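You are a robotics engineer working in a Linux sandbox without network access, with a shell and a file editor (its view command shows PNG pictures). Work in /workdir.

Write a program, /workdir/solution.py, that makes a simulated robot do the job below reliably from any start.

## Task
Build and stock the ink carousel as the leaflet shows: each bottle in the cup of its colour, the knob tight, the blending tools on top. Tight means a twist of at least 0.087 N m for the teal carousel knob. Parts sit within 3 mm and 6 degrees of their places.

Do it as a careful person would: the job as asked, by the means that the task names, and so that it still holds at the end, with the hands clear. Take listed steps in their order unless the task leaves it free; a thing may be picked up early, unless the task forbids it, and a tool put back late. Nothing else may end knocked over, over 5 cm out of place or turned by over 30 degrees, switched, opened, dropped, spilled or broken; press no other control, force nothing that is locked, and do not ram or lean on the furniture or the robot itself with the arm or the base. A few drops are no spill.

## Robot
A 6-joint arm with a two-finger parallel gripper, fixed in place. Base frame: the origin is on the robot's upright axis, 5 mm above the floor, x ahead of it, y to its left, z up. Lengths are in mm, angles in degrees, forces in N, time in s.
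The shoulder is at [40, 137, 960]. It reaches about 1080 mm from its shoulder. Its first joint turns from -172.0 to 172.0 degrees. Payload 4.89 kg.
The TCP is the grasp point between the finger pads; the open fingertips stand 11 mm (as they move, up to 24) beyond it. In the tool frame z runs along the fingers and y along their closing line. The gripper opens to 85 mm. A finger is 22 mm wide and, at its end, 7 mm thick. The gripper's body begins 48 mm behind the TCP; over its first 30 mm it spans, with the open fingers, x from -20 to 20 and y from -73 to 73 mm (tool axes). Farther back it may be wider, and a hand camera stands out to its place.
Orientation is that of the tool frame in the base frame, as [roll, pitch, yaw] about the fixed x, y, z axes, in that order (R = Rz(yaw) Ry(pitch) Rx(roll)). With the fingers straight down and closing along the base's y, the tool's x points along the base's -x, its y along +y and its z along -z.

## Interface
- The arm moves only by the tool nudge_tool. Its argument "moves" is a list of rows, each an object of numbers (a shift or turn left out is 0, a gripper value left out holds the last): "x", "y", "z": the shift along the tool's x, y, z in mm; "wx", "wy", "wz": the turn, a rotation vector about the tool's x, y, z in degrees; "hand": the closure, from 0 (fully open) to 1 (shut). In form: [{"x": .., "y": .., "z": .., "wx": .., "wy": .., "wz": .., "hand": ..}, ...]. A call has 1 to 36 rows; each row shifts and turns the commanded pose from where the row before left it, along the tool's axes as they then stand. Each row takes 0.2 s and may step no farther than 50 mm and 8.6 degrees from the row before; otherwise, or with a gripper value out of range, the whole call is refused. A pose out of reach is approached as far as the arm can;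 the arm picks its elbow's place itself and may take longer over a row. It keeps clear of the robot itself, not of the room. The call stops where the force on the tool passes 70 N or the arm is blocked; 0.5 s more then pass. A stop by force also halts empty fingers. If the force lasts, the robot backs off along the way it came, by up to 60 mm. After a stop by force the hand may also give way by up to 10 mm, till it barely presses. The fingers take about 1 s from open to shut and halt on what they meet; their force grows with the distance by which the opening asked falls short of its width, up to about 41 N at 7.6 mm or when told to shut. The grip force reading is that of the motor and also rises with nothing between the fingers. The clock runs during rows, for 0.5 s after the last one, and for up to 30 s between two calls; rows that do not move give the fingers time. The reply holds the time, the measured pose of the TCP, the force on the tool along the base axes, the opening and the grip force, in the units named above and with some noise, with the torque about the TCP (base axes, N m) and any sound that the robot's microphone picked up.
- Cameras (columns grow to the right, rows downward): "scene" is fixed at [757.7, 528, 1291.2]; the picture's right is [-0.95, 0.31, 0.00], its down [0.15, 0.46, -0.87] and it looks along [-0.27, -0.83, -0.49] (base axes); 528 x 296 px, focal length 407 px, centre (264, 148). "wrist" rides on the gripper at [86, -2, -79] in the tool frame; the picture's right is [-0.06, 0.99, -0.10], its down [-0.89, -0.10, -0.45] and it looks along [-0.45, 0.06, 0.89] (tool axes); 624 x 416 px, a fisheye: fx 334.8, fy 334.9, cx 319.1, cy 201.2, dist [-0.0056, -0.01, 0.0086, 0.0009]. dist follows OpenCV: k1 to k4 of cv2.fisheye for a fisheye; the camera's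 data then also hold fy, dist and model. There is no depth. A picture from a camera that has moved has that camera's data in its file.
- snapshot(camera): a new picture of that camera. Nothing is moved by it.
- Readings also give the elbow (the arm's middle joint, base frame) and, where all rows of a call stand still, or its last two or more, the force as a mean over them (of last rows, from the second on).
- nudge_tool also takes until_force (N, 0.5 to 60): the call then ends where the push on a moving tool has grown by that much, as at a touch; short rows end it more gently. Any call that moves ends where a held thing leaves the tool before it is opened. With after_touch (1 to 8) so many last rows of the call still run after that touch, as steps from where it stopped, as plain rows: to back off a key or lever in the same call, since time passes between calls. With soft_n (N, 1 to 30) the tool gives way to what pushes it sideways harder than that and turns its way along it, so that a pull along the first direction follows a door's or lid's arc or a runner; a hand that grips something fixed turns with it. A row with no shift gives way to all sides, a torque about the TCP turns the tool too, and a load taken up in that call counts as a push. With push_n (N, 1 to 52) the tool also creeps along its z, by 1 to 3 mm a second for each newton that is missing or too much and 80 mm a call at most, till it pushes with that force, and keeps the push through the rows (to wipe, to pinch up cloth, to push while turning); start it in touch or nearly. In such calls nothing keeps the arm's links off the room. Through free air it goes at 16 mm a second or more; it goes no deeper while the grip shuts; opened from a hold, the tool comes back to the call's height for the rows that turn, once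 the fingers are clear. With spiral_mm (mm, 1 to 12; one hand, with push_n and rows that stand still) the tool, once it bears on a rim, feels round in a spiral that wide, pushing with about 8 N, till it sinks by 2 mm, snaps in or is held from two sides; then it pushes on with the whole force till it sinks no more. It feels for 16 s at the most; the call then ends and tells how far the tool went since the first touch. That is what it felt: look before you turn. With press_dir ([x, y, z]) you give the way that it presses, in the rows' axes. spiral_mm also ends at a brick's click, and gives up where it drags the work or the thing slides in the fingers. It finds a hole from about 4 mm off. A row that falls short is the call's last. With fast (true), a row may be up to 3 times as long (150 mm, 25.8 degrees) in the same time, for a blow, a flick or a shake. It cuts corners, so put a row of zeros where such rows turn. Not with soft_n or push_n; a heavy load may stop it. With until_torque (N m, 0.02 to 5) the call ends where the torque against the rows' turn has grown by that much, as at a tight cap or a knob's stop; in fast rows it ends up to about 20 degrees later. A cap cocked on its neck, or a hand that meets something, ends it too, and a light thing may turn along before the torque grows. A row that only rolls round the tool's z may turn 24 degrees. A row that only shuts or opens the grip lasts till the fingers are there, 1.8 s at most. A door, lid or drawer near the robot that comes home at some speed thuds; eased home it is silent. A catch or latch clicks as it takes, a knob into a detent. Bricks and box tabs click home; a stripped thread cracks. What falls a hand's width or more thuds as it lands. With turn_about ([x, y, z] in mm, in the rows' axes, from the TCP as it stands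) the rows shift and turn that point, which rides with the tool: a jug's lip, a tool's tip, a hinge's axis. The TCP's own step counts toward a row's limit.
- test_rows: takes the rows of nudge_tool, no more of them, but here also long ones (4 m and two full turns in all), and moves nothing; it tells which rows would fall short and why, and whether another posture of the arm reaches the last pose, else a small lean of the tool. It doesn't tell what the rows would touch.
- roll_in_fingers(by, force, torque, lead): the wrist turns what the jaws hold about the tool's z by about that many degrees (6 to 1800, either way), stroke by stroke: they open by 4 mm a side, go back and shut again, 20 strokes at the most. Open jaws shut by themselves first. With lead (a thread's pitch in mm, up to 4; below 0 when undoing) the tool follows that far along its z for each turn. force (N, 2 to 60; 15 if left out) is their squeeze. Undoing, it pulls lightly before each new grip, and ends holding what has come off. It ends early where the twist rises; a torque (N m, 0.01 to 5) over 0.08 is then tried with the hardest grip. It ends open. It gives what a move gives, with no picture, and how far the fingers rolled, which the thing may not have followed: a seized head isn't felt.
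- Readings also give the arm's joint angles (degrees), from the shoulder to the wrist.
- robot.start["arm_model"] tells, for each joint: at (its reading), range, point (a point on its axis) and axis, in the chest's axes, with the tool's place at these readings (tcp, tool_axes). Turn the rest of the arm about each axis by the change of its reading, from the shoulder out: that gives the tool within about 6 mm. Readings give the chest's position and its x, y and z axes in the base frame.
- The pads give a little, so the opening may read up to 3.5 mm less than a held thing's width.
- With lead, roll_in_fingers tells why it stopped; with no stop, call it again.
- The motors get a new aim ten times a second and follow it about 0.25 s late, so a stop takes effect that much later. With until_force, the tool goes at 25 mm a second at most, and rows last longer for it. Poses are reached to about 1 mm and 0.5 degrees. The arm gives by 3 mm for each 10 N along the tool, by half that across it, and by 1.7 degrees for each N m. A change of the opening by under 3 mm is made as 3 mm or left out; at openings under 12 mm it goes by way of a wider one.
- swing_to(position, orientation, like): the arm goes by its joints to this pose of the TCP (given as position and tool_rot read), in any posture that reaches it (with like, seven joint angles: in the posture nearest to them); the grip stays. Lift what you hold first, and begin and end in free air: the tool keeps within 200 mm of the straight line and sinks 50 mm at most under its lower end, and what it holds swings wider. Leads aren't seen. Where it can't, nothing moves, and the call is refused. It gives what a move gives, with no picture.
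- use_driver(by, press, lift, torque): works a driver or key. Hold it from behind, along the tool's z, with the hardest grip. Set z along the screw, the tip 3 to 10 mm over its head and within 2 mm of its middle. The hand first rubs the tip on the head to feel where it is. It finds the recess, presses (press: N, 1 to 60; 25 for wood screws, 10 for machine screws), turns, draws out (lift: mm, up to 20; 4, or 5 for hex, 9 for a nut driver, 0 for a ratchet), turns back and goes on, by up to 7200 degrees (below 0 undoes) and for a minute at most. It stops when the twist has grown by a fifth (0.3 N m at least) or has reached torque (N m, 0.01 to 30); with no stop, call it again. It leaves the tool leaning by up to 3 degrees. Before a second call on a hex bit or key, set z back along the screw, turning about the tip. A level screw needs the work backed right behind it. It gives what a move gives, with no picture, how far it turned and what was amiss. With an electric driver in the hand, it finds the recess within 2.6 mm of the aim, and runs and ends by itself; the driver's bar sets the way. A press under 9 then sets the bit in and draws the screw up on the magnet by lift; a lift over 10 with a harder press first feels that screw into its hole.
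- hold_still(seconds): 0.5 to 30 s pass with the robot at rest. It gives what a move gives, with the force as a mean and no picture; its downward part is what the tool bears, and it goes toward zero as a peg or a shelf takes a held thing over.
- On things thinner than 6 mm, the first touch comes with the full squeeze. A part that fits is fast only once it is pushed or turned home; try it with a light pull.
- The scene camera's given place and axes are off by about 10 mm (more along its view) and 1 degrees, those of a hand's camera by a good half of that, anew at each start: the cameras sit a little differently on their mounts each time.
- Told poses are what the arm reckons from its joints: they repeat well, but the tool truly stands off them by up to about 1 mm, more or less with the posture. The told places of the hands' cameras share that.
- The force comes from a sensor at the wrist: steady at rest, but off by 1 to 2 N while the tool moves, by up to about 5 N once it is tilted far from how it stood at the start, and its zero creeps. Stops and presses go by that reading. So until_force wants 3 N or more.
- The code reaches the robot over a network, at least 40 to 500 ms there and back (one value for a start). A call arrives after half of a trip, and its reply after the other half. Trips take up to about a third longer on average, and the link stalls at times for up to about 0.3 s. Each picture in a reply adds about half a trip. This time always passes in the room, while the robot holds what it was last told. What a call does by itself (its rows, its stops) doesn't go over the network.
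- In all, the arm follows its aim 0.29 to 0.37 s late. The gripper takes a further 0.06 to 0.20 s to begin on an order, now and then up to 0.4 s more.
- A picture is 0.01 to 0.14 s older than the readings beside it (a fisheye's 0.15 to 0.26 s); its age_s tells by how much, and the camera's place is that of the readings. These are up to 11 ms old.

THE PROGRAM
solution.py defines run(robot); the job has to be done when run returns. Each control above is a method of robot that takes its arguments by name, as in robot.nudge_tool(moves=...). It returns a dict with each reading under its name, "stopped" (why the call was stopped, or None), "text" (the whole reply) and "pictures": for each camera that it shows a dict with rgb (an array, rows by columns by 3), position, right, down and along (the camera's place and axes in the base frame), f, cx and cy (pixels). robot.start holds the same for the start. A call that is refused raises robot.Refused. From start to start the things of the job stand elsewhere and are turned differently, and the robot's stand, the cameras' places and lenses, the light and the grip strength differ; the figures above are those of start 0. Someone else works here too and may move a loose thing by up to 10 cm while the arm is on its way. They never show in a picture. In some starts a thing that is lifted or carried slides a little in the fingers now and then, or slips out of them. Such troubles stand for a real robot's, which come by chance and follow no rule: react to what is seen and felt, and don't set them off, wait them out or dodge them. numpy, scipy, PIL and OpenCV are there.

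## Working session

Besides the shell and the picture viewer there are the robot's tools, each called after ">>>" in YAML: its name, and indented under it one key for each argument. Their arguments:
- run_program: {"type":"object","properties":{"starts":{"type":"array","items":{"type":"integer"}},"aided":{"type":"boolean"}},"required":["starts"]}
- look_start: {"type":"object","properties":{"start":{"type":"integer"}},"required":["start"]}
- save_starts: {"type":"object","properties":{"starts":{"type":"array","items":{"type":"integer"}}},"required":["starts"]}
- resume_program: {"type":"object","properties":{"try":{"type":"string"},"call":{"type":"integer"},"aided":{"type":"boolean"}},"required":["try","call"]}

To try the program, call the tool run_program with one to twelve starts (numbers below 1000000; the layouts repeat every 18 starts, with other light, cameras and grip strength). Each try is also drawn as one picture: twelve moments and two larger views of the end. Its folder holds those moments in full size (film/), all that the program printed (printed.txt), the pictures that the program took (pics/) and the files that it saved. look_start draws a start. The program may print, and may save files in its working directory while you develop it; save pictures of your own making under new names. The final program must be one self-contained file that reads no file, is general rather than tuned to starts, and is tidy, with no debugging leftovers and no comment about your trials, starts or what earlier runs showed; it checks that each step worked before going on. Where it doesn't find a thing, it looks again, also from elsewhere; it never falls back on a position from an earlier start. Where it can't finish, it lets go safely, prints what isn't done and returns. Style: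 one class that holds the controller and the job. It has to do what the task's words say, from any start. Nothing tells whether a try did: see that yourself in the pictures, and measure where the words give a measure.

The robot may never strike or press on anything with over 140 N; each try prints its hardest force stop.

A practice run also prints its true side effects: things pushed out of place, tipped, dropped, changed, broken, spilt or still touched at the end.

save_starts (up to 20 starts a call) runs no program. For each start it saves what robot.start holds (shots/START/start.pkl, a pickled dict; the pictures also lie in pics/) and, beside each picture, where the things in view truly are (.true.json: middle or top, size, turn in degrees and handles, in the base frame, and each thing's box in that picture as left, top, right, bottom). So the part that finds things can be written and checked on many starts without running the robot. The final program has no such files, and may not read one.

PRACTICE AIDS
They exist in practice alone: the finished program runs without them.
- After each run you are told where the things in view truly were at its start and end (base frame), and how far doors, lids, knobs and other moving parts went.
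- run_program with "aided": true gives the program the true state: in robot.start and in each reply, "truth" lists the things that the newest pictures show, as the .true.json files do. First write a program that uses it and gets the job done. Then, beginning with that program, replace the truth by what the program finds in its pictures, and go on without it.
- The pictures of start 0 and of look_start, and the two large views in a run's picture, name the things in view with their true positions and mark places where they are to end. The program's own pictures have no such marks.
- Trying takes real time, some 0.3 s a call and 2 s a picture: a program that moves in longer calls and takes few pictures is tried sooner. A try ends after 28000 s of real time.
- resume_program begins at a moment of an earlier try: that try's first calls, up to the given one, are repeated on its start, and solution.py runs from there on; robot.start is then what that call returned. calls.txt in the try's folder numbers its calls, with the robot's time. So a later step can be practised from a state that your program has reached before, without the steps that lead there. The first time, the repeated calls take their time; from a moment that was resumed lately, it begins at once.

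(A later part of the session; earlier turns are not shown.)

View /workdir/v/s0.png

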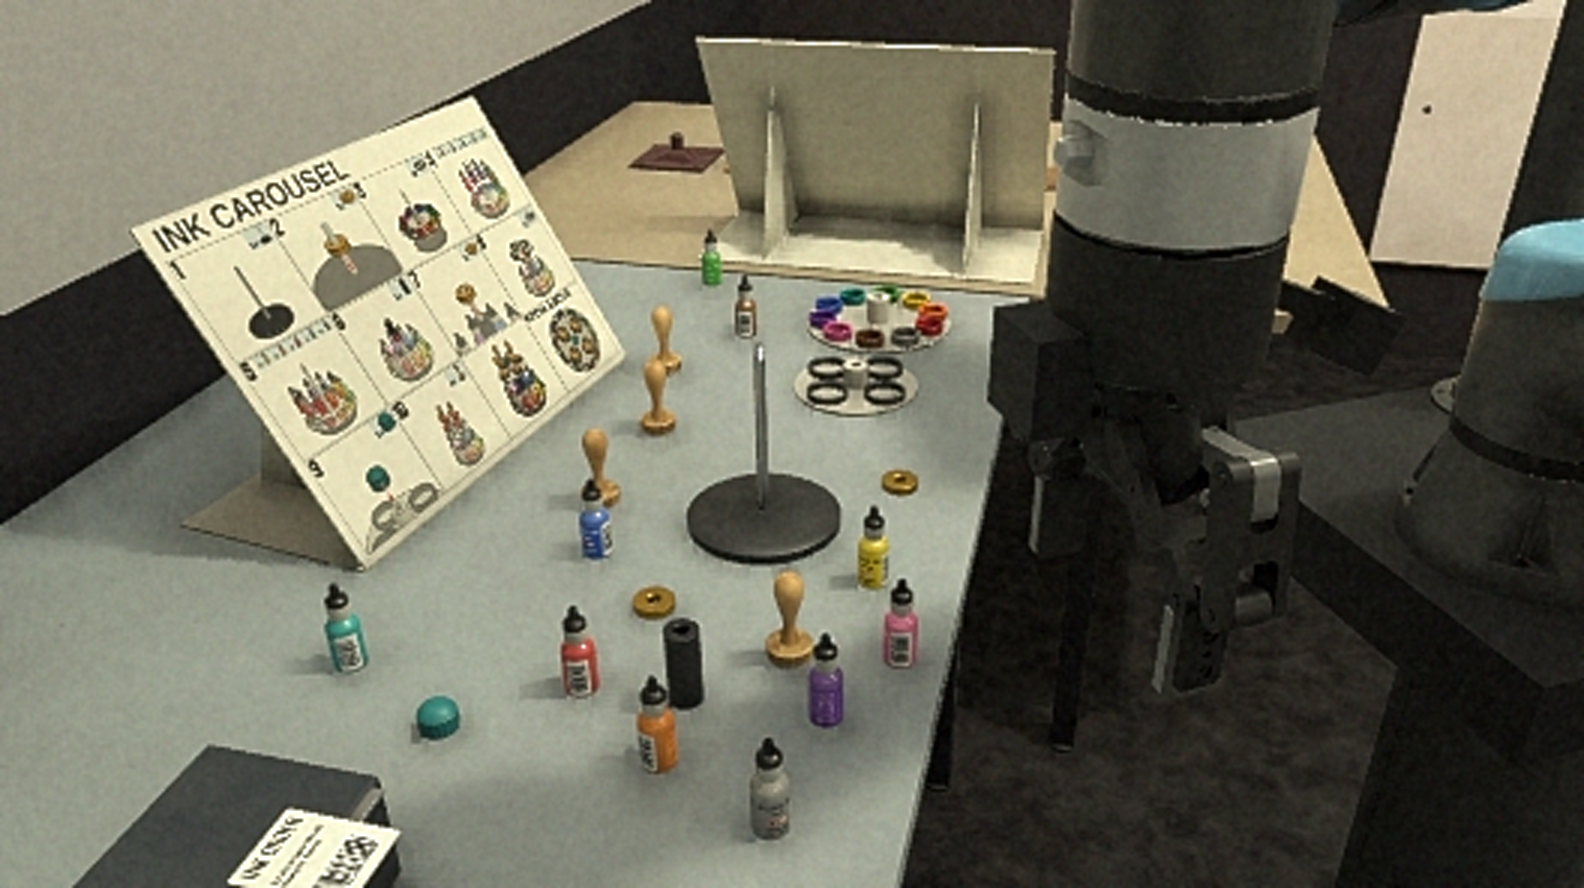

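View /workdir/v/scenes0.png

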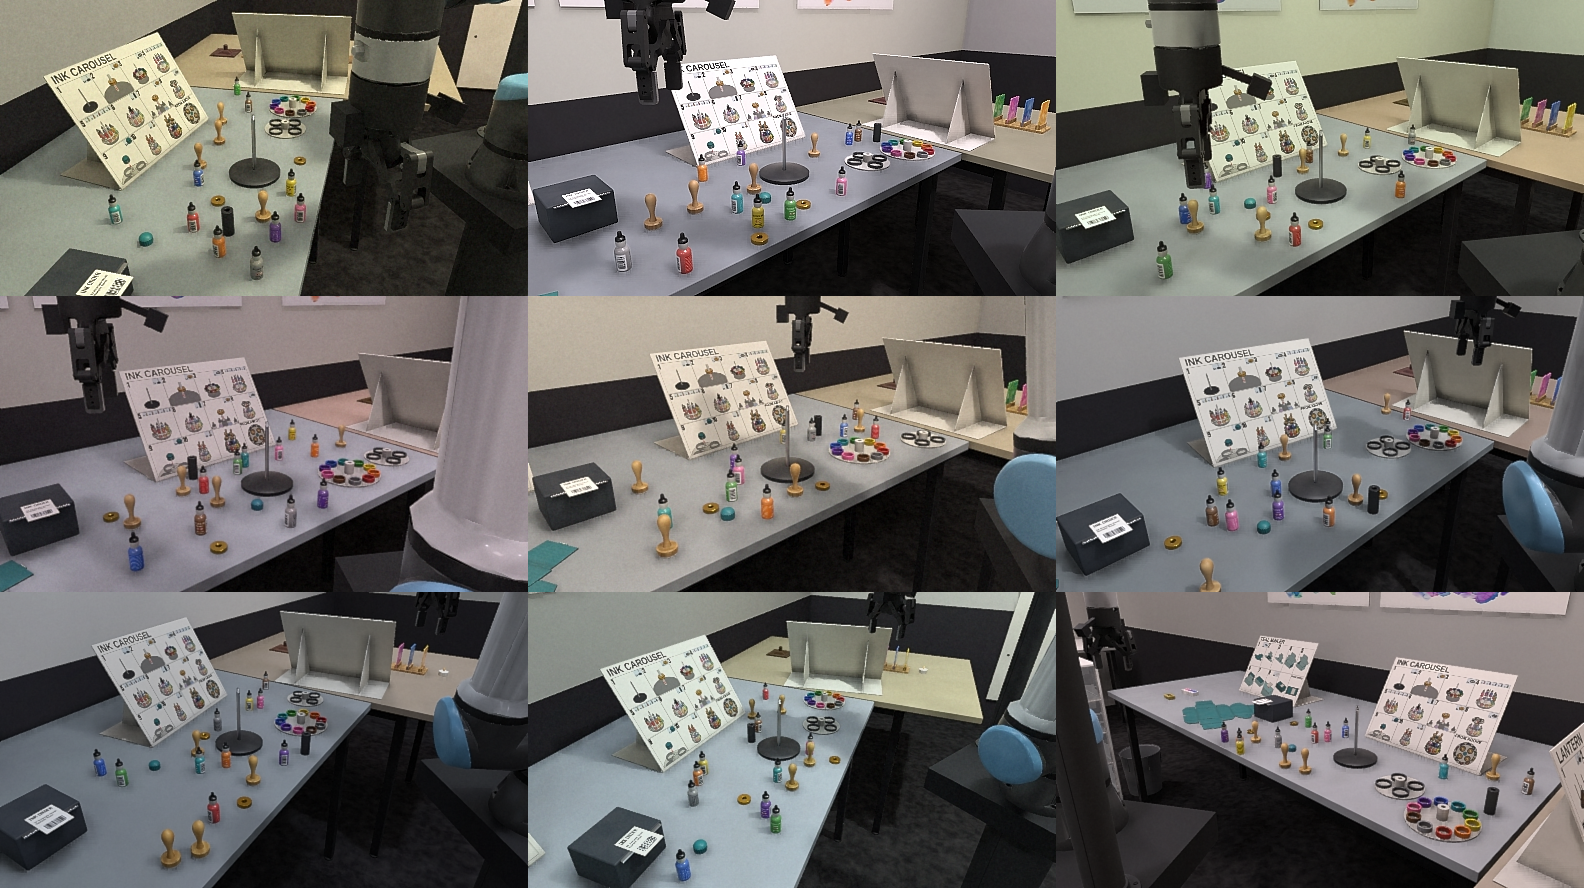

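View /workdir/v/scenes1.png

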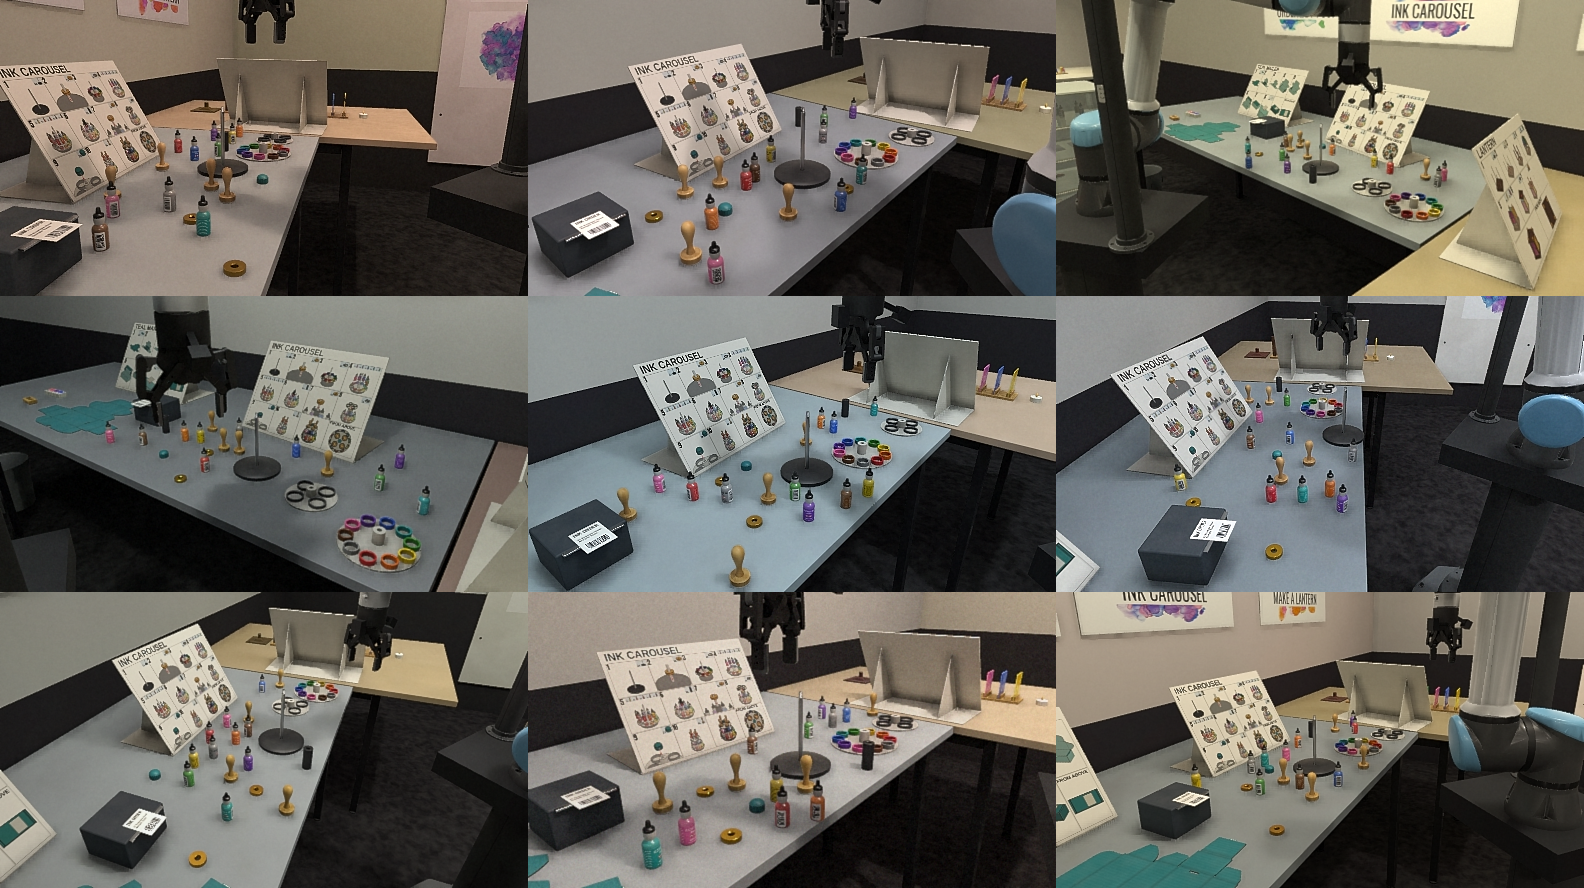

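```bash
cd /workdir; cat > geo.py <<'E'
import numpy as np, json, cv2
def load(p):
    c=json.load(open(p+'.json')); c={k:(np.array(v) if isinstance(v,list) else v) for k,v in c.items()}
    c['rgb']=cv2.imread(p+'.png')[:,:,::-1].copy(); return c
def ray(c,uv):
    uv=np.asarray(uv,float)
    x=(uv[...,0]-c['cx'])/c['f']; y=(uv[...,1]-c['cy'])/c.get('fy',c['f'])
    if c.get('model')=='fisheye':
        td=np.hypot(x,y); t=td.copy(); k=c['dist']
        for _ in range(8): t=td/(1+k[0]*t**2+k[1]*t**4+k[2]*t**6+k[3]*t**8)
        s=np.sin(t)/np.maximum(td,1e-9); d=np.stack([x*s,y*s,np.cos(t)],-1)
    else:
        d=np.stack([x,y,np.ones_like(x)],-1); d/=np.linalg.norm(d,axis=-1,keepdims=True)
    return d@np.array([c['right'],c['down'],c['along']])
def onz(c,uv,z):
    d=ray(c,uv); return c['position']+d*((z-c['position'][2])/d[...,2])[...,None]
def proj(c,P):
    q=(np.asarray(P,float)-c['position'])@np.array([c['right'],c['down'],c['along']]).T
    if c.get('model')=='fisheye':
        r=np.hypot(q[...,0],q[...,1]); t=np.arctan2(r,q[...,2]); k=c['dist']
        s=t*(1+k[0]*t**2+k[1]*t**4+k[2]*t**6+k[3]*t**8)/np.maximum(r,1e-9)
    else: s=1/q[...,2]
    return np.stack([c['cx']+c['f']*q[...,0]*s,c['cy']+c.get('fy',c['f'])*q[...,1]*s],-1)
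E
python3 -c "
from geo import *
c=load('shots/0/pics/000_scene')
print(onz(c,[[120,189],[208,119],[146,240],[263,219],[219,141],[221,121],[200,166]],735))
for z in (900,950,1000,1020): print(onz(c,[[44,76],[158,32]],z))
print(onz(c,[[232,85],[347,94]],735))
import pickle
for i in range(18):
    s=pickle.load(open(f'shots/{i}/start.pkl','rb'))
    w=s['pictures']['wrist']
    from scipy.spatial.transform import Rotation as R
    r=R.from_euler('xyz',s['tool_rot'],degrees=True).as_matrix()
    print(i,s['position'],s['tool_rot'],s['joint angles'],s['chest position'],np.round(r.T@(w['position']-s['position']),1),np.round(r.T@w['along'],2),np.round(r.T@w['right'],2),w['f'],w['cx'],w['cy'],w['rgb'].shape)
"

```

```text
[[ 836.88256872 -335.48304289  735.        ]
 [ 561.56501247 -657.69581966  735.        ]
 [ 790.1945796  -134.12816624  735.        ]
 [ 547.8103844  -124.23462651  735.        ]
 [ 560.49573076 -499.69248282  735.        ]
 [ 525.09601292 -630.06855112  735.        ]
 [ 637.42596317 -379.94017654  735.        ]]
[[ 1013.76436667  -741.77365102   900.        ]
 [  650.6164862  -1185.4553036    900.        ]]
[[ 981.03630345 -579.48151771  950.        ]
 [ 664.30302938 -966.45539261  950.        ]]
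[[ 948.30824022 -417.1893844  1000.        ]
 [ 677.98957255 -747.45548162 1000.        ]]
[[ 935.21701493 -352.27253107 1020.        ]
 [ 683.46418982 -659.85551722 1020.        ]]
[[ 412.25823471 -936.02933115  735.        ]
 [  32.35429684 -713.42895402  735.        ]]
0 [522.3, 202.9, 1005.8] [-180.0, 0.0, 179.9] [8.3, 2.6, 0.0, 107.8, 110.4, 90.0, 8.4] [-0.1, -0.1, 959.9] [ 86.   -2.6 -79.5] [-0.45  0.06  0.89] [-0.06  0.99 -0.1 ] 334.8 319.1 201.2 (416, 624, 3)
1 [633.2, -3.2, 1065.8] [-180.0, 0.0, 180.0] [-13.9, 9.7, 0.0, 90.7, 100.5, 90.0, -13.9] [-0.0, -0.1, 959.8] [ 82.3  -3.3 -76.6] [-0.43 -0.06  0.9 ] [0.07 0.99 0.1 ] 309.8 315.1 215.7 (416, 624, 3)
2 [578.8, -160.8, 991.8] [-180.0, 0.0, -180.0] [-31.5, 8.5, 0.0, 103.4, 111.9, 90.0, -31.5] [-0.3, 0.2, 960.1] [ 78.    0.6 -75. ] [-0.5   0.    0.86] [0.04 1.   0.02] 319.0 323.1 211.6 (416, 624, 3)
3 [491.5, -266.1, 1058.6] [-180.0, 0.0, -180.0] [-47.0, 0.8, 0.0, 101.5, 102.4, 90.0, -47.0] [0.1, 0.1, 960.0] [ 76.2  -3.6 -75.3] [-0.36 -0.02  0.93] [0.08 1.   0.05] 345.9 319.1 205.8 (416, 624, 3)
4 [526.2, -364.1, 1023.1] [179.9, 0.0, 180.0] [-51.1, 13.5, 0.0, 92.5, 106.0, 90.0, -51.1] [-0.0, -0.0, 960.0] [ 83.4   2.2 -78.6] [-0.48 -0.04  0.88] [0.01 1.   0.05] 351.0 330.7 218.7 (416, 624, 3)
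5 [145.8, -493.9, 1044.1] [179.9, 0.0, -180.0] [-95.7, 0.5, 0.0, 104.1, 104.5, 90.0, -95.7] [-0.1, -0.0, 960.1] [ 79.9  -5.  -77.9] [-0.46 -0.02  0.89] [0.   1.   0.03] 325.1 314.2 195.5 (416, 624, 3)
6 [71.9, -430.6, 1053.8] [-180.0, 0.0, 180.0] [-106.5, -10.0, 0.0, 112.2, 102.2, 90.0, -106.5] [0.2, -0.2, 960.1] [ 83.3   2.9 -72.8] [-0.48  0.06  0.87] [-0.05  0.99 -0.09] 309.0 314.7 207.3 (416, 624, 3)
7 [108.4, -457.9, 1090.4] [180.0, 0.0, 180.0] [-100.9, -6.5, 0.0, 103.8, 97.3, 90.0, -100.9] [0.0, -0.1, 959.9] [ 85.6  -1.7 -76.5] [-0.42  0.01  0.91] [-0.01  1.   -0.02] 326.8 321.6 216.9 (416, 624, 3)
8 [461.1, 215.4, 1021.4] [179.9, 0.0, -179.8] [11.1, -5.2, 0.0, 112.9, 107.8, 89.9, 10.9] [-0.0, -0.0, 960.1] [ 75.6  -4.1 -75.4] [-0.5   0.07  0.86] [ 0.11  0.99 -0.02] 354.4 306.8 214.1 (416, 624, 3)
9 [380.5, -467.3, 1072.0] [180.0, 0.0, -179.9] [-69.2, 8.7, 0.0, 91.0, 99.7, 90.0, -69.3] [0.0, 0.1, 960.0] [ 77.6  -2.7 -75.5] [-0.39  0.01  0.92] [-0.01  1.   -0.02] 309.4 313.1 201.4 (416, 624, 3)
10 [329.4, -490.3, 1059.0] [180.0, 0.0, -179.9] [-75.1, 8.0, 0.0, 93.7, 101.8, 90.0, -75.2] [0.1, 0.0, 960.0] [ 80.   -6.8 -79. ] [-0.5  -0.04  0.87] [0.01 1.   0.05] 341.1 302.2 213.0 (416, 624, 3)
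11 [239.0, -580.4, 1052.1] [180.0, 0.0, -180.0] [-85.6, 14.7, 0.0, 86.6, 101.4, 90.0, -85.6] [-0.1, -0.1, 960.1] [ 76.5   2.7 -77.7] [-0.5   0.05  0.87] [ 0.05  1.   -0.03] 331.1 319.8 218.1 (416, 624, 3)
12 [58.6, -430.6, 1020.3] [180.0, 0.0, -180.0] [-108.3, -8.8, 0.0, 116.2, 107.5, 90.0, -108.3] [-0.1, 0.1, 959.9] [ 84.7  -5.3 -77. ] [-0.36  0.05  0.93] [-0.02  1.   -0.06] 314.6 320.9 207.3 (416, 624, 3)
13 [375.8, -508.9, 1039.9] [179.9, 0.0, -180.0] [-71.1, 14.0, 0.0, 89.3, 103.2, 90.0, -71.1] [0.2, 0.0, 959.9] [ 81.6  -0.9 -78.1] [-0.41 -0.01  0.91] [-0.09  1.   -0.03] 329.5 324.1 210.0 (416, 624, 3)
14 [200.8, -563.2, 1007.1] [179.9, 0.0, 180.0] [-89.3, 12.7, 0.0, 95.9, 108.6, 90.0, -89.3] [-0.1, 0.1, 960.0] [ 82.9  -0.1 -75.9] [-0.38  0.05  0.92] [-0.05  1.   -0.08] 347.1 325.6 208.6 (416, 624, 3)
15 [234.6, -458.6, 988.6] [180.0, 0.0, 180.0] [-85.0, 1.6, 0.0, 111.6, 113.1, 90.0, -85.0] [0.0, 0.0, 960.0] [ 78.    1.6 -74.9] [-0.35  0.05  0.93] [-0.07  0.99 -0.08] 329.4 316.4 198.3 (416, 624, 3)
16 [547.2, 120.3, 1034.5] [-180.0, 0.0, 179.9] [-1.6, 0.9, 0.0, 105.1, 106.0, 90.0, -1.6] [-0.1, 0.2, 960.2] [ 83.2   4.2 -80.1] [-0.45  0.07  0.89] [ 0.04  1.   -0.05] 334.2 319.1 205.0 (416, 624, 3)
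17 [-14.4, -487.5, 1086.6] [-179.9, -0.1, -179.9] [-114.4, -1.9, 0.0, 100.1, 98.4, 90.0, -114.5] [0.0, -0.1, 960.1] [ 78.6  -2.2 -76.9] [-0.44 -0.05  0.9 ] [-0.06  1.    0.02] 316.2 304.6 196.3 (416, 624, 3)
```

```bash
cd /workdir; cat > base.py <<'E'
import numpy as np, cv2, pickle
from scipy.spatial.transform import Rotation as Rot
def down(psi,pitch=0):
    a=np.radians(psi)
    R=np.array([[-np.cos(a),-np.sin(a),0],[-np.sin(a),np.cos(a),0],[0,0,-1]]).T
    return R@Rot.from_euler('y',-pitch,degrees=True).as_matrix()
class B:
    def __init__(s,robot):
        s.r=robot; s.take(robot.start); s.p=s.mp.copy(); s.R=s.mR.copy()
    def take(s,rep):
        s.last=rep; s.mp=np.array(rep['position'],float); s.mR=Rot.from_euler('xyz',rep['tool_rot'],degrees=True).as_matrix()
    def sync(s): s.p=s.mp.copy(); s.R=s.mR.copy()
    def go(s,p,R=None,hand=None,step=45,rest=0,**kw):
        p=np.array(p,float); R=s.R if R is None else R
        w=Rot.from_matrix(s.R.T@R).as_rotvec(degrees=True)
        n=max(1,int(np.ceil(max(np.linalg.norm(p-s.p)/step,np.linalg.norm(w)/8))))
        rows=[]; Rc=s.R.copy(); d=(p-s.p)/n
        for i in range(n):
            t=Rc.T@d; row=dict(x=t[0],y=t[1],z=t[2],wx=w[0]/n,wy=w[1]/n,wz=w[2]/n)
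            row={k:float(v) for k,v in row.items()}
            if hand is not None: row['hand']=hand
            rows.append(row); Rc=Rc@Rot.from_rotvec(w/n,degrees=True).as_matrix()
        rows+=[{'x':0.0}]*rest
        for i in range(0,len(rows),36):
            rep=s.r.nudge_tool(moves=rows[i:i+36],**kw); s.take(rep)
            if rep['stopped']: break
        s.p=p; s.R=R
        print('go',np.round(p,1),'->',rep['position'],rep['tool_rot'],'F',rep['force'],'T',rep['torque'],'w',rep['grip_width'],rep['grasp_force'],rep['stopped'],rep['clock'],list(rep['pictures']))
        if rep['stopped']: print(rep['text']); s.sync()
        return rep
    def hand(s,h,rest=0):
        rep=s.r.nudge_tool(moves=[{'hand':h}]+[{'x':0.0}]*rest); s.take(rep)
        print('hand',h,'->',rep['position'],'F',rep['force'],'w',rep['grip_width'],rep['grasp_force'],rep['stopped'],rep['clock'])
        return rep
    def snap(s,c='wrist'):
        rep=s.r.snapshot(camera=c); return rep
E
cat base.py > solution.py; cat >> solution.py <<'E'
def run(robot):
    b=B(robot)
    b.go([450,-100,1100],down(-40))
    rep=b.snap(); print(rep['text']); print(rep.keys()); print(rep.get('truth'))
    n=np.array([-0.69,0.59,0.42]); al=np.array([-0.65,-0.76,0]); up=np.array([0.32,-0.27,0.91])
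    c=np.array([755,-540,870.])
    R=down(-40.5,35)
    off=R@np.array([86,-2,-79.])
    b.go(c+n*300+up*90-off,R,rest=2); rep=b.snap();print(rep.get('truth'))
    for u in (110,30):
      for a in (-140,0,140):
        b.go(c+n*190+up*u+al*a-off,R,rest=2); b.snap()
    b.go([550,-400,1100],down(-40),rest=2); rep=b.snap();print(rep.get('truth'))
    b.go([330,-600,1000],down(-60),rest=2); rep=b.snap();print(rep.get('truth'))
    b.go([330,-670,850],down(-60),rest=2); b.snap()
    b.go([390,-530,850],down(-60),rest=2); b.snap()
    b.go([390,-530,1000],down(-60),rest=2); 
    b.go([540,-300,950],down(-40),rest=2); b.snap()
    b.go([790,-134,950],down(-10),rest=2); b.snap()
    b.go([790,-134,830],down(-10),rest=2); rep=b.snap();print(rep.get('truth'))
    for h in (0.2,0.4,0.5,0.6,0.7,0.8,0.9,1.0):
        b.hand(h,1); 
        if h in (0.5,1.0): b.snap()
    print(b.last['text'])
E
```

```text
(no output)
```

>>> run_program:
  starts: [0]
  aided: true

```text
start 0: the program ran to its end; ended at 63 s after 41 calls; force stops 0; side effects: none; picture: runs/003_start0/film.png
truly, at the start (base frame, mm): carousel foot middle [524.0, -292.0, 816.0], turned 66.0 degrees; large carousel tray middle [286.0, -641.0, 752.0], turned -137.0 degrees; black spacer tube middle [636.0, -100.0, 764.0], turned -161.0 degrees; small carousel tray middle [365.0, -500.0, 748.0], turned -110.0 degrees; brass glide ring middle [635.0, -207.0, 739.0], turned -93.0 degrees; brass glide ring middle [396.0, -308.0, 739.0], turned -24.0 degrees; sealed red ink bottle middle [701.0, -134.0, 769.0], turned 41.0 degrees; sealed orange ink bottle middle [666.0, -47.0, 769.0], turned 0.0 degrees; sealed yellow ink bottle middle [468.0, -185.0, 769.0], turned 106.0 degrees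; sealed green ink bottle middle [429.0, -826.0, 769.0], turned -140.0 degrees; sealed teal ink bottle middle [852.0, -212.0, 769.0], turned 62.0 degrees; sealed blue ink bottle middle [662.0, -294.0, 769.0], turned 109.0 degrees; sealed purple ink bottle middle [553.0, -52.0, 769.0], turned -92.0 degrees; sealed pink ink bottle middle [484.0, -92.0, 769.0], turned 34.0 degrees; sealed brown ink bottle middle [432.0, -666.0, 769.0], turned 32.0 degrees; sealed grey ink bottle middle [615.0, 27.0, 769.0], turned 164.0 degrees
truly, at the end (base frame, mm): carousel foot middle [524.0, -292.0, 816.0], turned 66.0 degrees; large carousel tray middle [286.0, -641.0, 752.0], turned -137.0 degrees; black spacer tube middle [636.0, -100.0, 764.0], turned -161.0 degrees; small carousel tray middle [365.0, -500.0, 748.0], turned -110.0 degrees; brass glide ring middle [635.0, -207.0, 739.0], turned -93.0 degrees; brass glide ring middle [396.0, -308.0, 739.0], turned -24.0 degrees; sealed red ink bottle middle [701.0, -134.0, 769.0], turned 41.0 degrees; sealed orange ink bottle middle [666.0, -47.0, 769.0], turned 0.0 degrees; sealed yellow ink bottle middle [468.0, -185.0, 769.0], turned 106.0 degrees; sealed green ink bottle middle [429.0, -826.0, 769.0], turned -140.0 degrees; sealed teal ink bottle middle [852.0, -212.0, 769.0], turned 62.0 degrees; sealed blue ink bottle middle [662.0, -294.0, 769.0], turned 109.0 degrees; sealed purple ink bottle middle [553.0, -52.0, 769.0], turned -92.0 degrees; sealed pink ink bottle middle [484.0, -92.0, 769.0], turned 34.0 degrees; sealed brown ink bottle middle [432.0, -666.0, 769.0], turned 32.0 degrees; sealed grey ink bottle middle [615.0, 27.0, 769.0], turned 164.0 degrees
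 'size': [24.0, 24.0, 68.0], 'yaw': 41.0, 'tilt': 0, 'foot_top_z': [735.0, 803.0]}, {'name': 'sealed orange ink bottle', 'centre': [666.0, -47.0, 769.0], 'size': [24.0, 24.0, 68.0], 'yaw': 0.0, 'tilt': 0, 'foot_top_z': [735.0, 803.0]}, {'name': 'sealed yellow ink bottle', 'centre': [468.0, -185.0, 769.0], 'size': [24.0, 24.0, 68.0], 'yaw': 106.0, 'tilt': 0, 'foot_top_z': [735.0, 803.0]}, {'name': 'sealed green ink bottle', 'centre': [429.0, -826.0, 769.0], 'size': [24.0, 24.0, 68.0], 'yaw': -140.0, 'tilt': 0, 'foot_top_z': [735.0, 803.0]}, {'name': 'sealed teal ink bottle', 'centre': [852.0, -212.0, 769.0], 'size': [24.0, 24.0, 68.0], 'yaw': 62.0, 'tilt': 0, 'foot_top_z': [735.0, 803.0]}, {'name': 'sealed blue ink bottle', 'centre': [662.0, -294.0, 769.0], 'size': [24.0, 24.0, 68.0], 'yaw': 109.0, 'tilt': 0, 'foot_top_z': [735.0, 803.0]}, {'name': 'sealed purple ink bottle', 'centre': [553.0, -52.0, 769.0], 'size': [24.0, 24.0, 68.0], 'yaw': -92.0, 'tilt': 0, 'foot_top_z': [735.0, 803.0]}, {'name': 'sealed pink ink bottle', 'centre': [484.0, -92.0, 769.0], 'size': [24.0, 24.0, 68.0], 'yaw': 34.0, 'tilt': 0, 'foot_top_z': [735.0, 803.0]}, {'name': 'sealed brown ink bottle', 'centre': [432.0, -666.0, 769.0], 'size': [24.0, 24.0, 68.0], 'yaw': 32.0, 'tilt': 0, 'foot_top_z': [735.0, 803.0]}, {'name': 'sealed grey ink bottle', 'centre': [615.0, 27.0, 769.0], 'size': [24.0, 24.0, 68.0], 'yaw': 164.0, 'tilt': 0, 'foot_top_z': [735.0, 803.0]}]
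hand 0.2 -> [791.0, -133.6, 830.0] F [-0.7, 0.1, 0.7] w 68.4 0.0 None 50.3
hand 0.4 -> [791.0, -133.5, 830.0] F [-0.4, 0.2, 0.8] w 51.1 0.0 None 51.9
hand 0.5 -> [791.0, -133.6, 830.0] F [-0.6, 0.2, 0.8] w 42.5 0.0 None 53.6
hand 0.6 -> [791.0, -133.6, 830.0] F [-0.7, 0.2, 1.0] w 34.1 0.0 None 55.9
hand 0.7 -> [791.0, -133.6, 830.0] F [-0.5, 0.3, 0.9] w 25.2 0.1 None 57.5
hand 0.8 -> [791.0, -133.6, 830.0] F [-0.6, 0.4, 1.0] w 17.3 0.0 None 59.1
hand 0.9 -> [791.0, -133.5, 830.0] F [-0.6, 0.3, 1.0] w 8.4 0.1 None 60.8
hand 1.0 -> [791.0, -133.6, 830.0] F [-0.8, 0.3, 0.9] w 0.0 29.3 None 62.4
clock: 62.4
position: [791.0, -133.6, 830.0]
tool_rot: [179.9, 0.1, 170.0]
force: [-0.8, 0.3, 0.9]
mean force: [-0.7, 0.17, 0.84]
torque: [-0.01, -0.12, 0.01]
grip_width: 0.0
grasp_force: 29.3
joint angles: [-20.8, 43.4, 0.0, 76.8, 120.2, 89.9, -10.8]
elbow: [335.1, -97.1, 1269.2]
joints allow a turn about the tool's z of: [180.0, -160.0]
chest position: [-0.1, -0.1, 959.9]
chest axes: [[1.0, 0.0, 0.0], [0.0, 1.0, 0.0], [0.0, 0.0, 1.0]]
```

```bash
cd /workdir; ls runs/003_start0 runs/003_start0/pics; cut -c1-260 runs/003_start0/printed.txt; cat runs/003_start0/calls.txt | cut -c1-200 | head -20
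```

```text
runs/003_start0:
calls.txt
film
film.png
pics
printed.txt
solution.py

runs/003_start0/pics:
000_scene.json
000_scene.png
000_wrist.json
000_wrist.png
002_wrist.json
002_wrist.png
005_wrist.json
005_wrist.png
007_wrist.json
007_wrist.png
010_wrist.json
010_wrist.png
012_wrist.json
012_wrist.png
015_wrist.json
015_wrist.png
017_wrist.json
017_wrist.png
020_wrist.json
020_wrist.png
022_wrist.json
022_wrist.png
025_wrist.json
025_wrist.png
027_wrist.json
027_wrist.png
030_wrist.json
030_wrist.png
034_wrist.json
034_wrist.png
036_wrist.json
036_wrist.png
039_wrist.json
039_wrist.png
044_wrist.json
044_wrist.png
051_wrist.json
051_wrist.png
go [ 450. -100. 1100.] -> [450.3, -99.6, 1099.9] [179.9, 0.2, 140.1] F [-0.7, 0.0, 0.1] T [0.03, -0.08, 0.0] w 85.2 0.2 None 2.5 []
taken
dict_keys(['stopped', 'text', 'taken', 'truth', 'pictures'])
[{'name': 'carousel foot', 'centre': [524.0, -292.0, 816.0], 'size': [128.0, 128.0, 162.0], 'yaw': 66.0, 'tilt': 0, 'foot_top_z': [735.0, 897.0]}, {'name': 'large carousel tray', 'centre': [286.0, -641.0, 752.0], 'size': [160.0, 160.0, 34.0], 'yaw': -137.0, 't
go [ 666.1 -461.  1062.5] -> [666.2, -461.1, 1063.2] [179.8, 35.0, 139.4] F [0.8, -1.0, -0.5] T [0.12, 0.09, 0.06] w 85.2 0.0 None 6.5 []
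[{'name': 'carousel foot', 'centre': [524.0, -292.0, 816.0], 'size': [128.0, 128.0, 162.0], 'yaw': 66.0, 'tilt': 0, 'foot_top_z': [735.0, 897.0]}, {'name': 'large carousel tray', 'centre': [286.0, -641.0, 752.0], 'size': [160.0, 160.0, 34.0], 'yaw': -137.0, 't
go [ 839.4 -424.9 1034.5] -> [839.9, -424.3, 1034.3] [179.8, 35.0, 139.4] F [-0.2, -0.7, 0.1] T [0.11, -0.01, 0.07] w 85.2 0.2 None 9.3 []
go [ 748.4 -531.3 1034.5] -> [748.9, -531.1, 1034.9] [179.8, 35.0, 139.4] F [0.7, -0.3, -0.8] T [0.02, 0.06, 0.0] w 85.2 0.1 None 12.1 []
go [ 657.4 -637.7 1034.5] -> [657.6, -637.5, 1035.3] [179.8, 35.0, 139.4] F [1.3, -1.1, -1.0] T [0.12, 0.11, 0.03] w 85.2 0.0 None 14.9 []
go [ 813.8 -403.3  961.7] -> [814.8, -403.1, 961.4] [179.8, 35.0, 139.4] F [0.8, -0.8, -0.2] T [0.09, 0.1, 0.03] w 85.2 0.1 None 18.4 []
go [ 722.8 -509.7  961.7] -> [723.6, -509.2, 961.9] [179.8, 35.0, 139.4] F [1.0, -0.9, -0.5] T [0.11, 0.13, 0.03] w 85.2 0.1 None 21.2 []
go [ 631.8 -616.1  961.7] -> [632.7, -616.0, 961.7] [179.8, 35.0, 139.4] F [1.0, -0.4, -0.1] T [0.06, 0.15, -0.02] w 85.2 0.1 None 23.9 []
go [ 550. -400. 1100.] -> [550.8, -399.9, 1100.5] [-179.9, -0.1, 140.0] F [-0.6, -0.3, 0.1] T [0.05, -0.07, 0.01] w 85.2 0.1 None 27.2 []
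[{'name': 'carousel foot', 'centre': [524.0, -292.0, 816.0], 'size': [128.0, 128.0, 162.0], 'yaw': 66.0, 'tilt': 0, 'foot_top_z': [735.0, 897.0]}, {'name': 'large carousel tray', 'centre': [286.0, -641.0, 752.0], 'size': [160.0, 160.0, 34.0], 'yaw': -137.0, 't
go [ 330. -600. 1000.] -> [330.8, -599.6, 999.8] [-179.8, -0.1, 120.2] F [-0.1, -0.2, 0.1] T [0.05, -0.01, 0.0] w 85.2 0.0 None 30.6 []
[{'name': 'carousel foot', 'centre': [524.0, -292.0, 816.0], 'size': [128.0, 128.0, 162.0], 'yaw': 66.0, 'tilt': 0, 'foot_top_z': [735.0, 897.0]}, {'name': 'large carousel tray', 'centre': [286.0, -641.0, 752.0], 'size': [160.0, 160.0, 34.0], 'yaw': -137.0, 't
go [ 330. -670.  850.] -> [330.9, -669.9, 849.9] [-179.8, -0.1, 120.2] F [-0.3, 0.7, 0.2] T [-0.09, -0.04, 0.01] w 85.2 0.0 None 33.4 []
go [ 390. -530.  850.] -> [390.7, -529.9, 850.0] [-179.8, -0.1, 120.2] F [-0.8, 0.1, 0.3] T [0.0, -0.11, 0.0] w 85.2 0.0 None 36.2 []
go [ 390. -530. 1000.] -> [390.6, -529.9, 1000.0] [-179.8, -0.1, 120.2] F [-0.6, 0.2, -0.3] T [-0.01, -0.08, -0.01] w 85.2 0.1 None 39.0 []
go [ 540. -300.  950.] -> [540.6, -299.9, 950.0] [179.9, -0.1, 140.1] F [-0.6, -0.2, 0.3] T [0.02, -0.07, -0.01] w 85.2 0.1 None 41.8 []
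go [ 790. -134.  950.] -> [790.8, -133.6, 950.4] [179.9, 0.0, 170.0] F [-1.0, 0.1, 0.2] T [-0.01, -0.12, -0.01] w 85.2 0.0 None 45.3 []
go [ 790. -134.  830.] -> [791.0, -133.5, 829.8] [179.9, 0.1, 170.0] F [-0.5, 0.2, 0.9] T [-0.02, -0.07, 0.0] w 85.2 0.1 None 47.9 []
[{'name': 'carousel foot', 'centre': [524.0, -292.0, 816.0], 'size': [128.0, 128.0, 162.0], 'yaw': 66.0, 'tilt': 0, 'foot_top_z': [735.0, 897.0]}, {'name': 'large carousel tray', 'centre': [286.0, -641.0, 752.0], 'size': [160.0, 160.0, 34.0], 'yaw': -137.0, 't
hand 0.2 -> [791.0, -133.6, 830.0] F [-0.7, 0.1, 0.7] w 68.4 0.0 None 50.3
hand 0.4 -> [791.0, -133.5, 830.0] F [-0.4, 0.2, 0.8] w 51.1 0.0 None 51.9
hand 0.5 -> [791.0, -133.6, 830.0] F [-0.6, 0.2, 0.8] w 42.5 0.0 None 53.6
hand 0.6 -> [791.0, -133.6, 830.0] F [-0.7, 0.2, 1.0] w 34.1 0.0 None 55.9
hand 0.7 -> [791.0, -133.6, 830.0] F [-0.5, 0.3, 0.9] w 25.2 0.1 None 57.5
hand 0.8 -> [791.0, -133.6, 830.0] F [-0.6, 0.4, 1.0] w 17.3 0.0 None 59.1
hand 0.9 -> [791.0, -133.5, 830.0] F [-0.6, 0.3, 1.0] w 8.4 0.1 None 60.8
hand 1.0 -> [791.0, -133.6, 830.0] F [-0.8, 0.3, 0.9] w 0.0 29.3 None 62.4
clock: 62.4
position: [791.0, -133.6, 830.0]
tool_rot: [179.9, 0.1, 170.0]
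force: [-0.8, 0.3, 0.9]
mean force: [-0.7, 0.17, 0.84]
torque: [-0.01, -0.12, 0.01]
grip_width: 0.0
grasp_force: 29.3
joint angles: [-20.8, 43.4, 0.0, 76.8, 120.2, 89.9, -10.8]
elbow: [335.1, -97.1, 1269.2]
joints allow a turn about the tool's z of: [180.0, -160.0]
chest position: [-0.1, -0.1, 959.9]
chest axes: [[1.0, 0.0, 0.0], [0.0, 1.0, 0.0], [0.0, 0.0, 1.0]]
1 2.5 s nudge_tool
2 2.9 s snapshot
3 6.5 s nudge_tool
4 6.9 s snapshot
5 9.3 s nudge_tool
6 9.7 s snapshot
7 12.1 s nudge_tool
8 12.5 s snapshot
9 14.9 s nudge_tool
10 15.3 s snapshot
11 18.4 s nudge_tool
12 18.8 s snapshot
13 21.2 s nudge_tool
14 21.6 s snapshot
15 23.9 s nudge_tool
16 24.3 s snapshot
17 27.2 s nudge_tool
18 27.6 s snapshot
19 30.6 s nudge_tool
20 31.0 s snapshot
```

View /workdir/runs/003_start0/film.png

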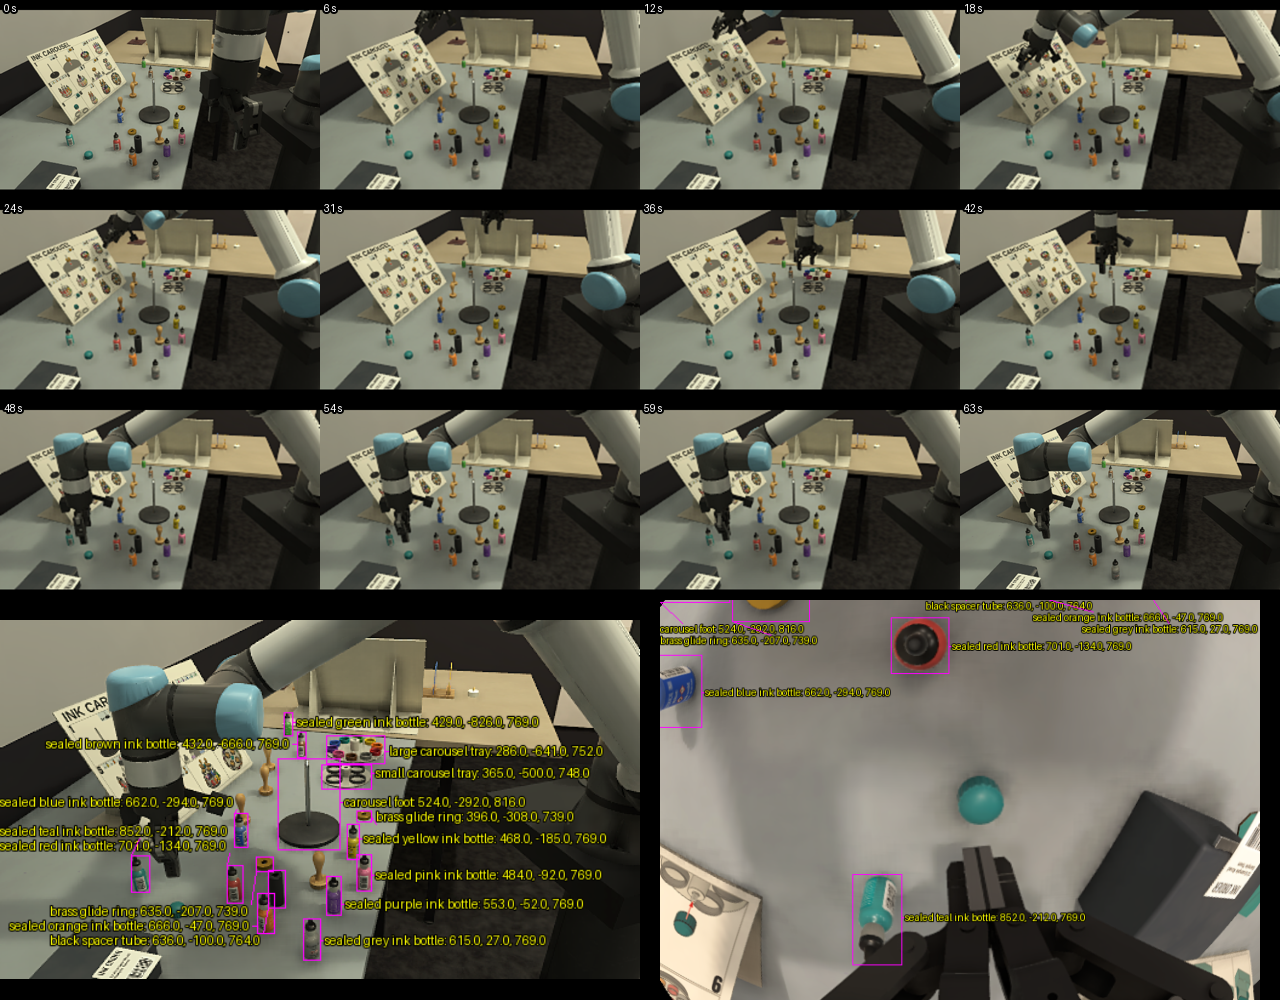

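```bash
cd /workdir; cat > mont.py <<'E'
import sys,cv2,numpy as np,glob
def mont(files,out,cols=3,scale=1,rot=False,crop=None):
    ims=[]
    for f in files:
        im=cv2.imread(f) if isinstance(f,str) else f
        if crop: im=im[crop[1]:crop[3],crop[0]:crop[2]]
        if rot: im=im[::-1,::-1]
        im=cv2.resize(im,None,fx=scale,fy=scale,interpolation=cv2.INTER_CUBIC if scale>=1 else cv2.INTER_AREA)
        if isinstance(f,str): cv2.putText(im,f.split('/')[-1][:-4],(3,14),0,0.45,(0,255,255),1)
        ims.append(im)
    h=max(i.shape[0] for i in ims); w=max(i.shape[1] for i in ims)
    ims=[cv2.copyMakeBorder(i,0,h-i.shape[0],0,w-i.shape[1],0) for i in ims]
    while len(ims)%cols: ims.append(np.zeros_like(ims[0]))
    cv2.imwrite(out,np.vstack([np.hstack(ims[i:i+cols]) for i in range(0,len(ims),cols)]))
E
python3 -c "
from mont import *
d='runs/003_start0/pics/'
mont([d+'%03d_wrist.png'%i for i in (7,10,12,15,17,20)],'v/a.png',2,1.6,True,(60,0,564,416))
mont([d+'005_wrist.png'],'v/b.png',1,2.4,True)
"
```

```text
(no output)
```

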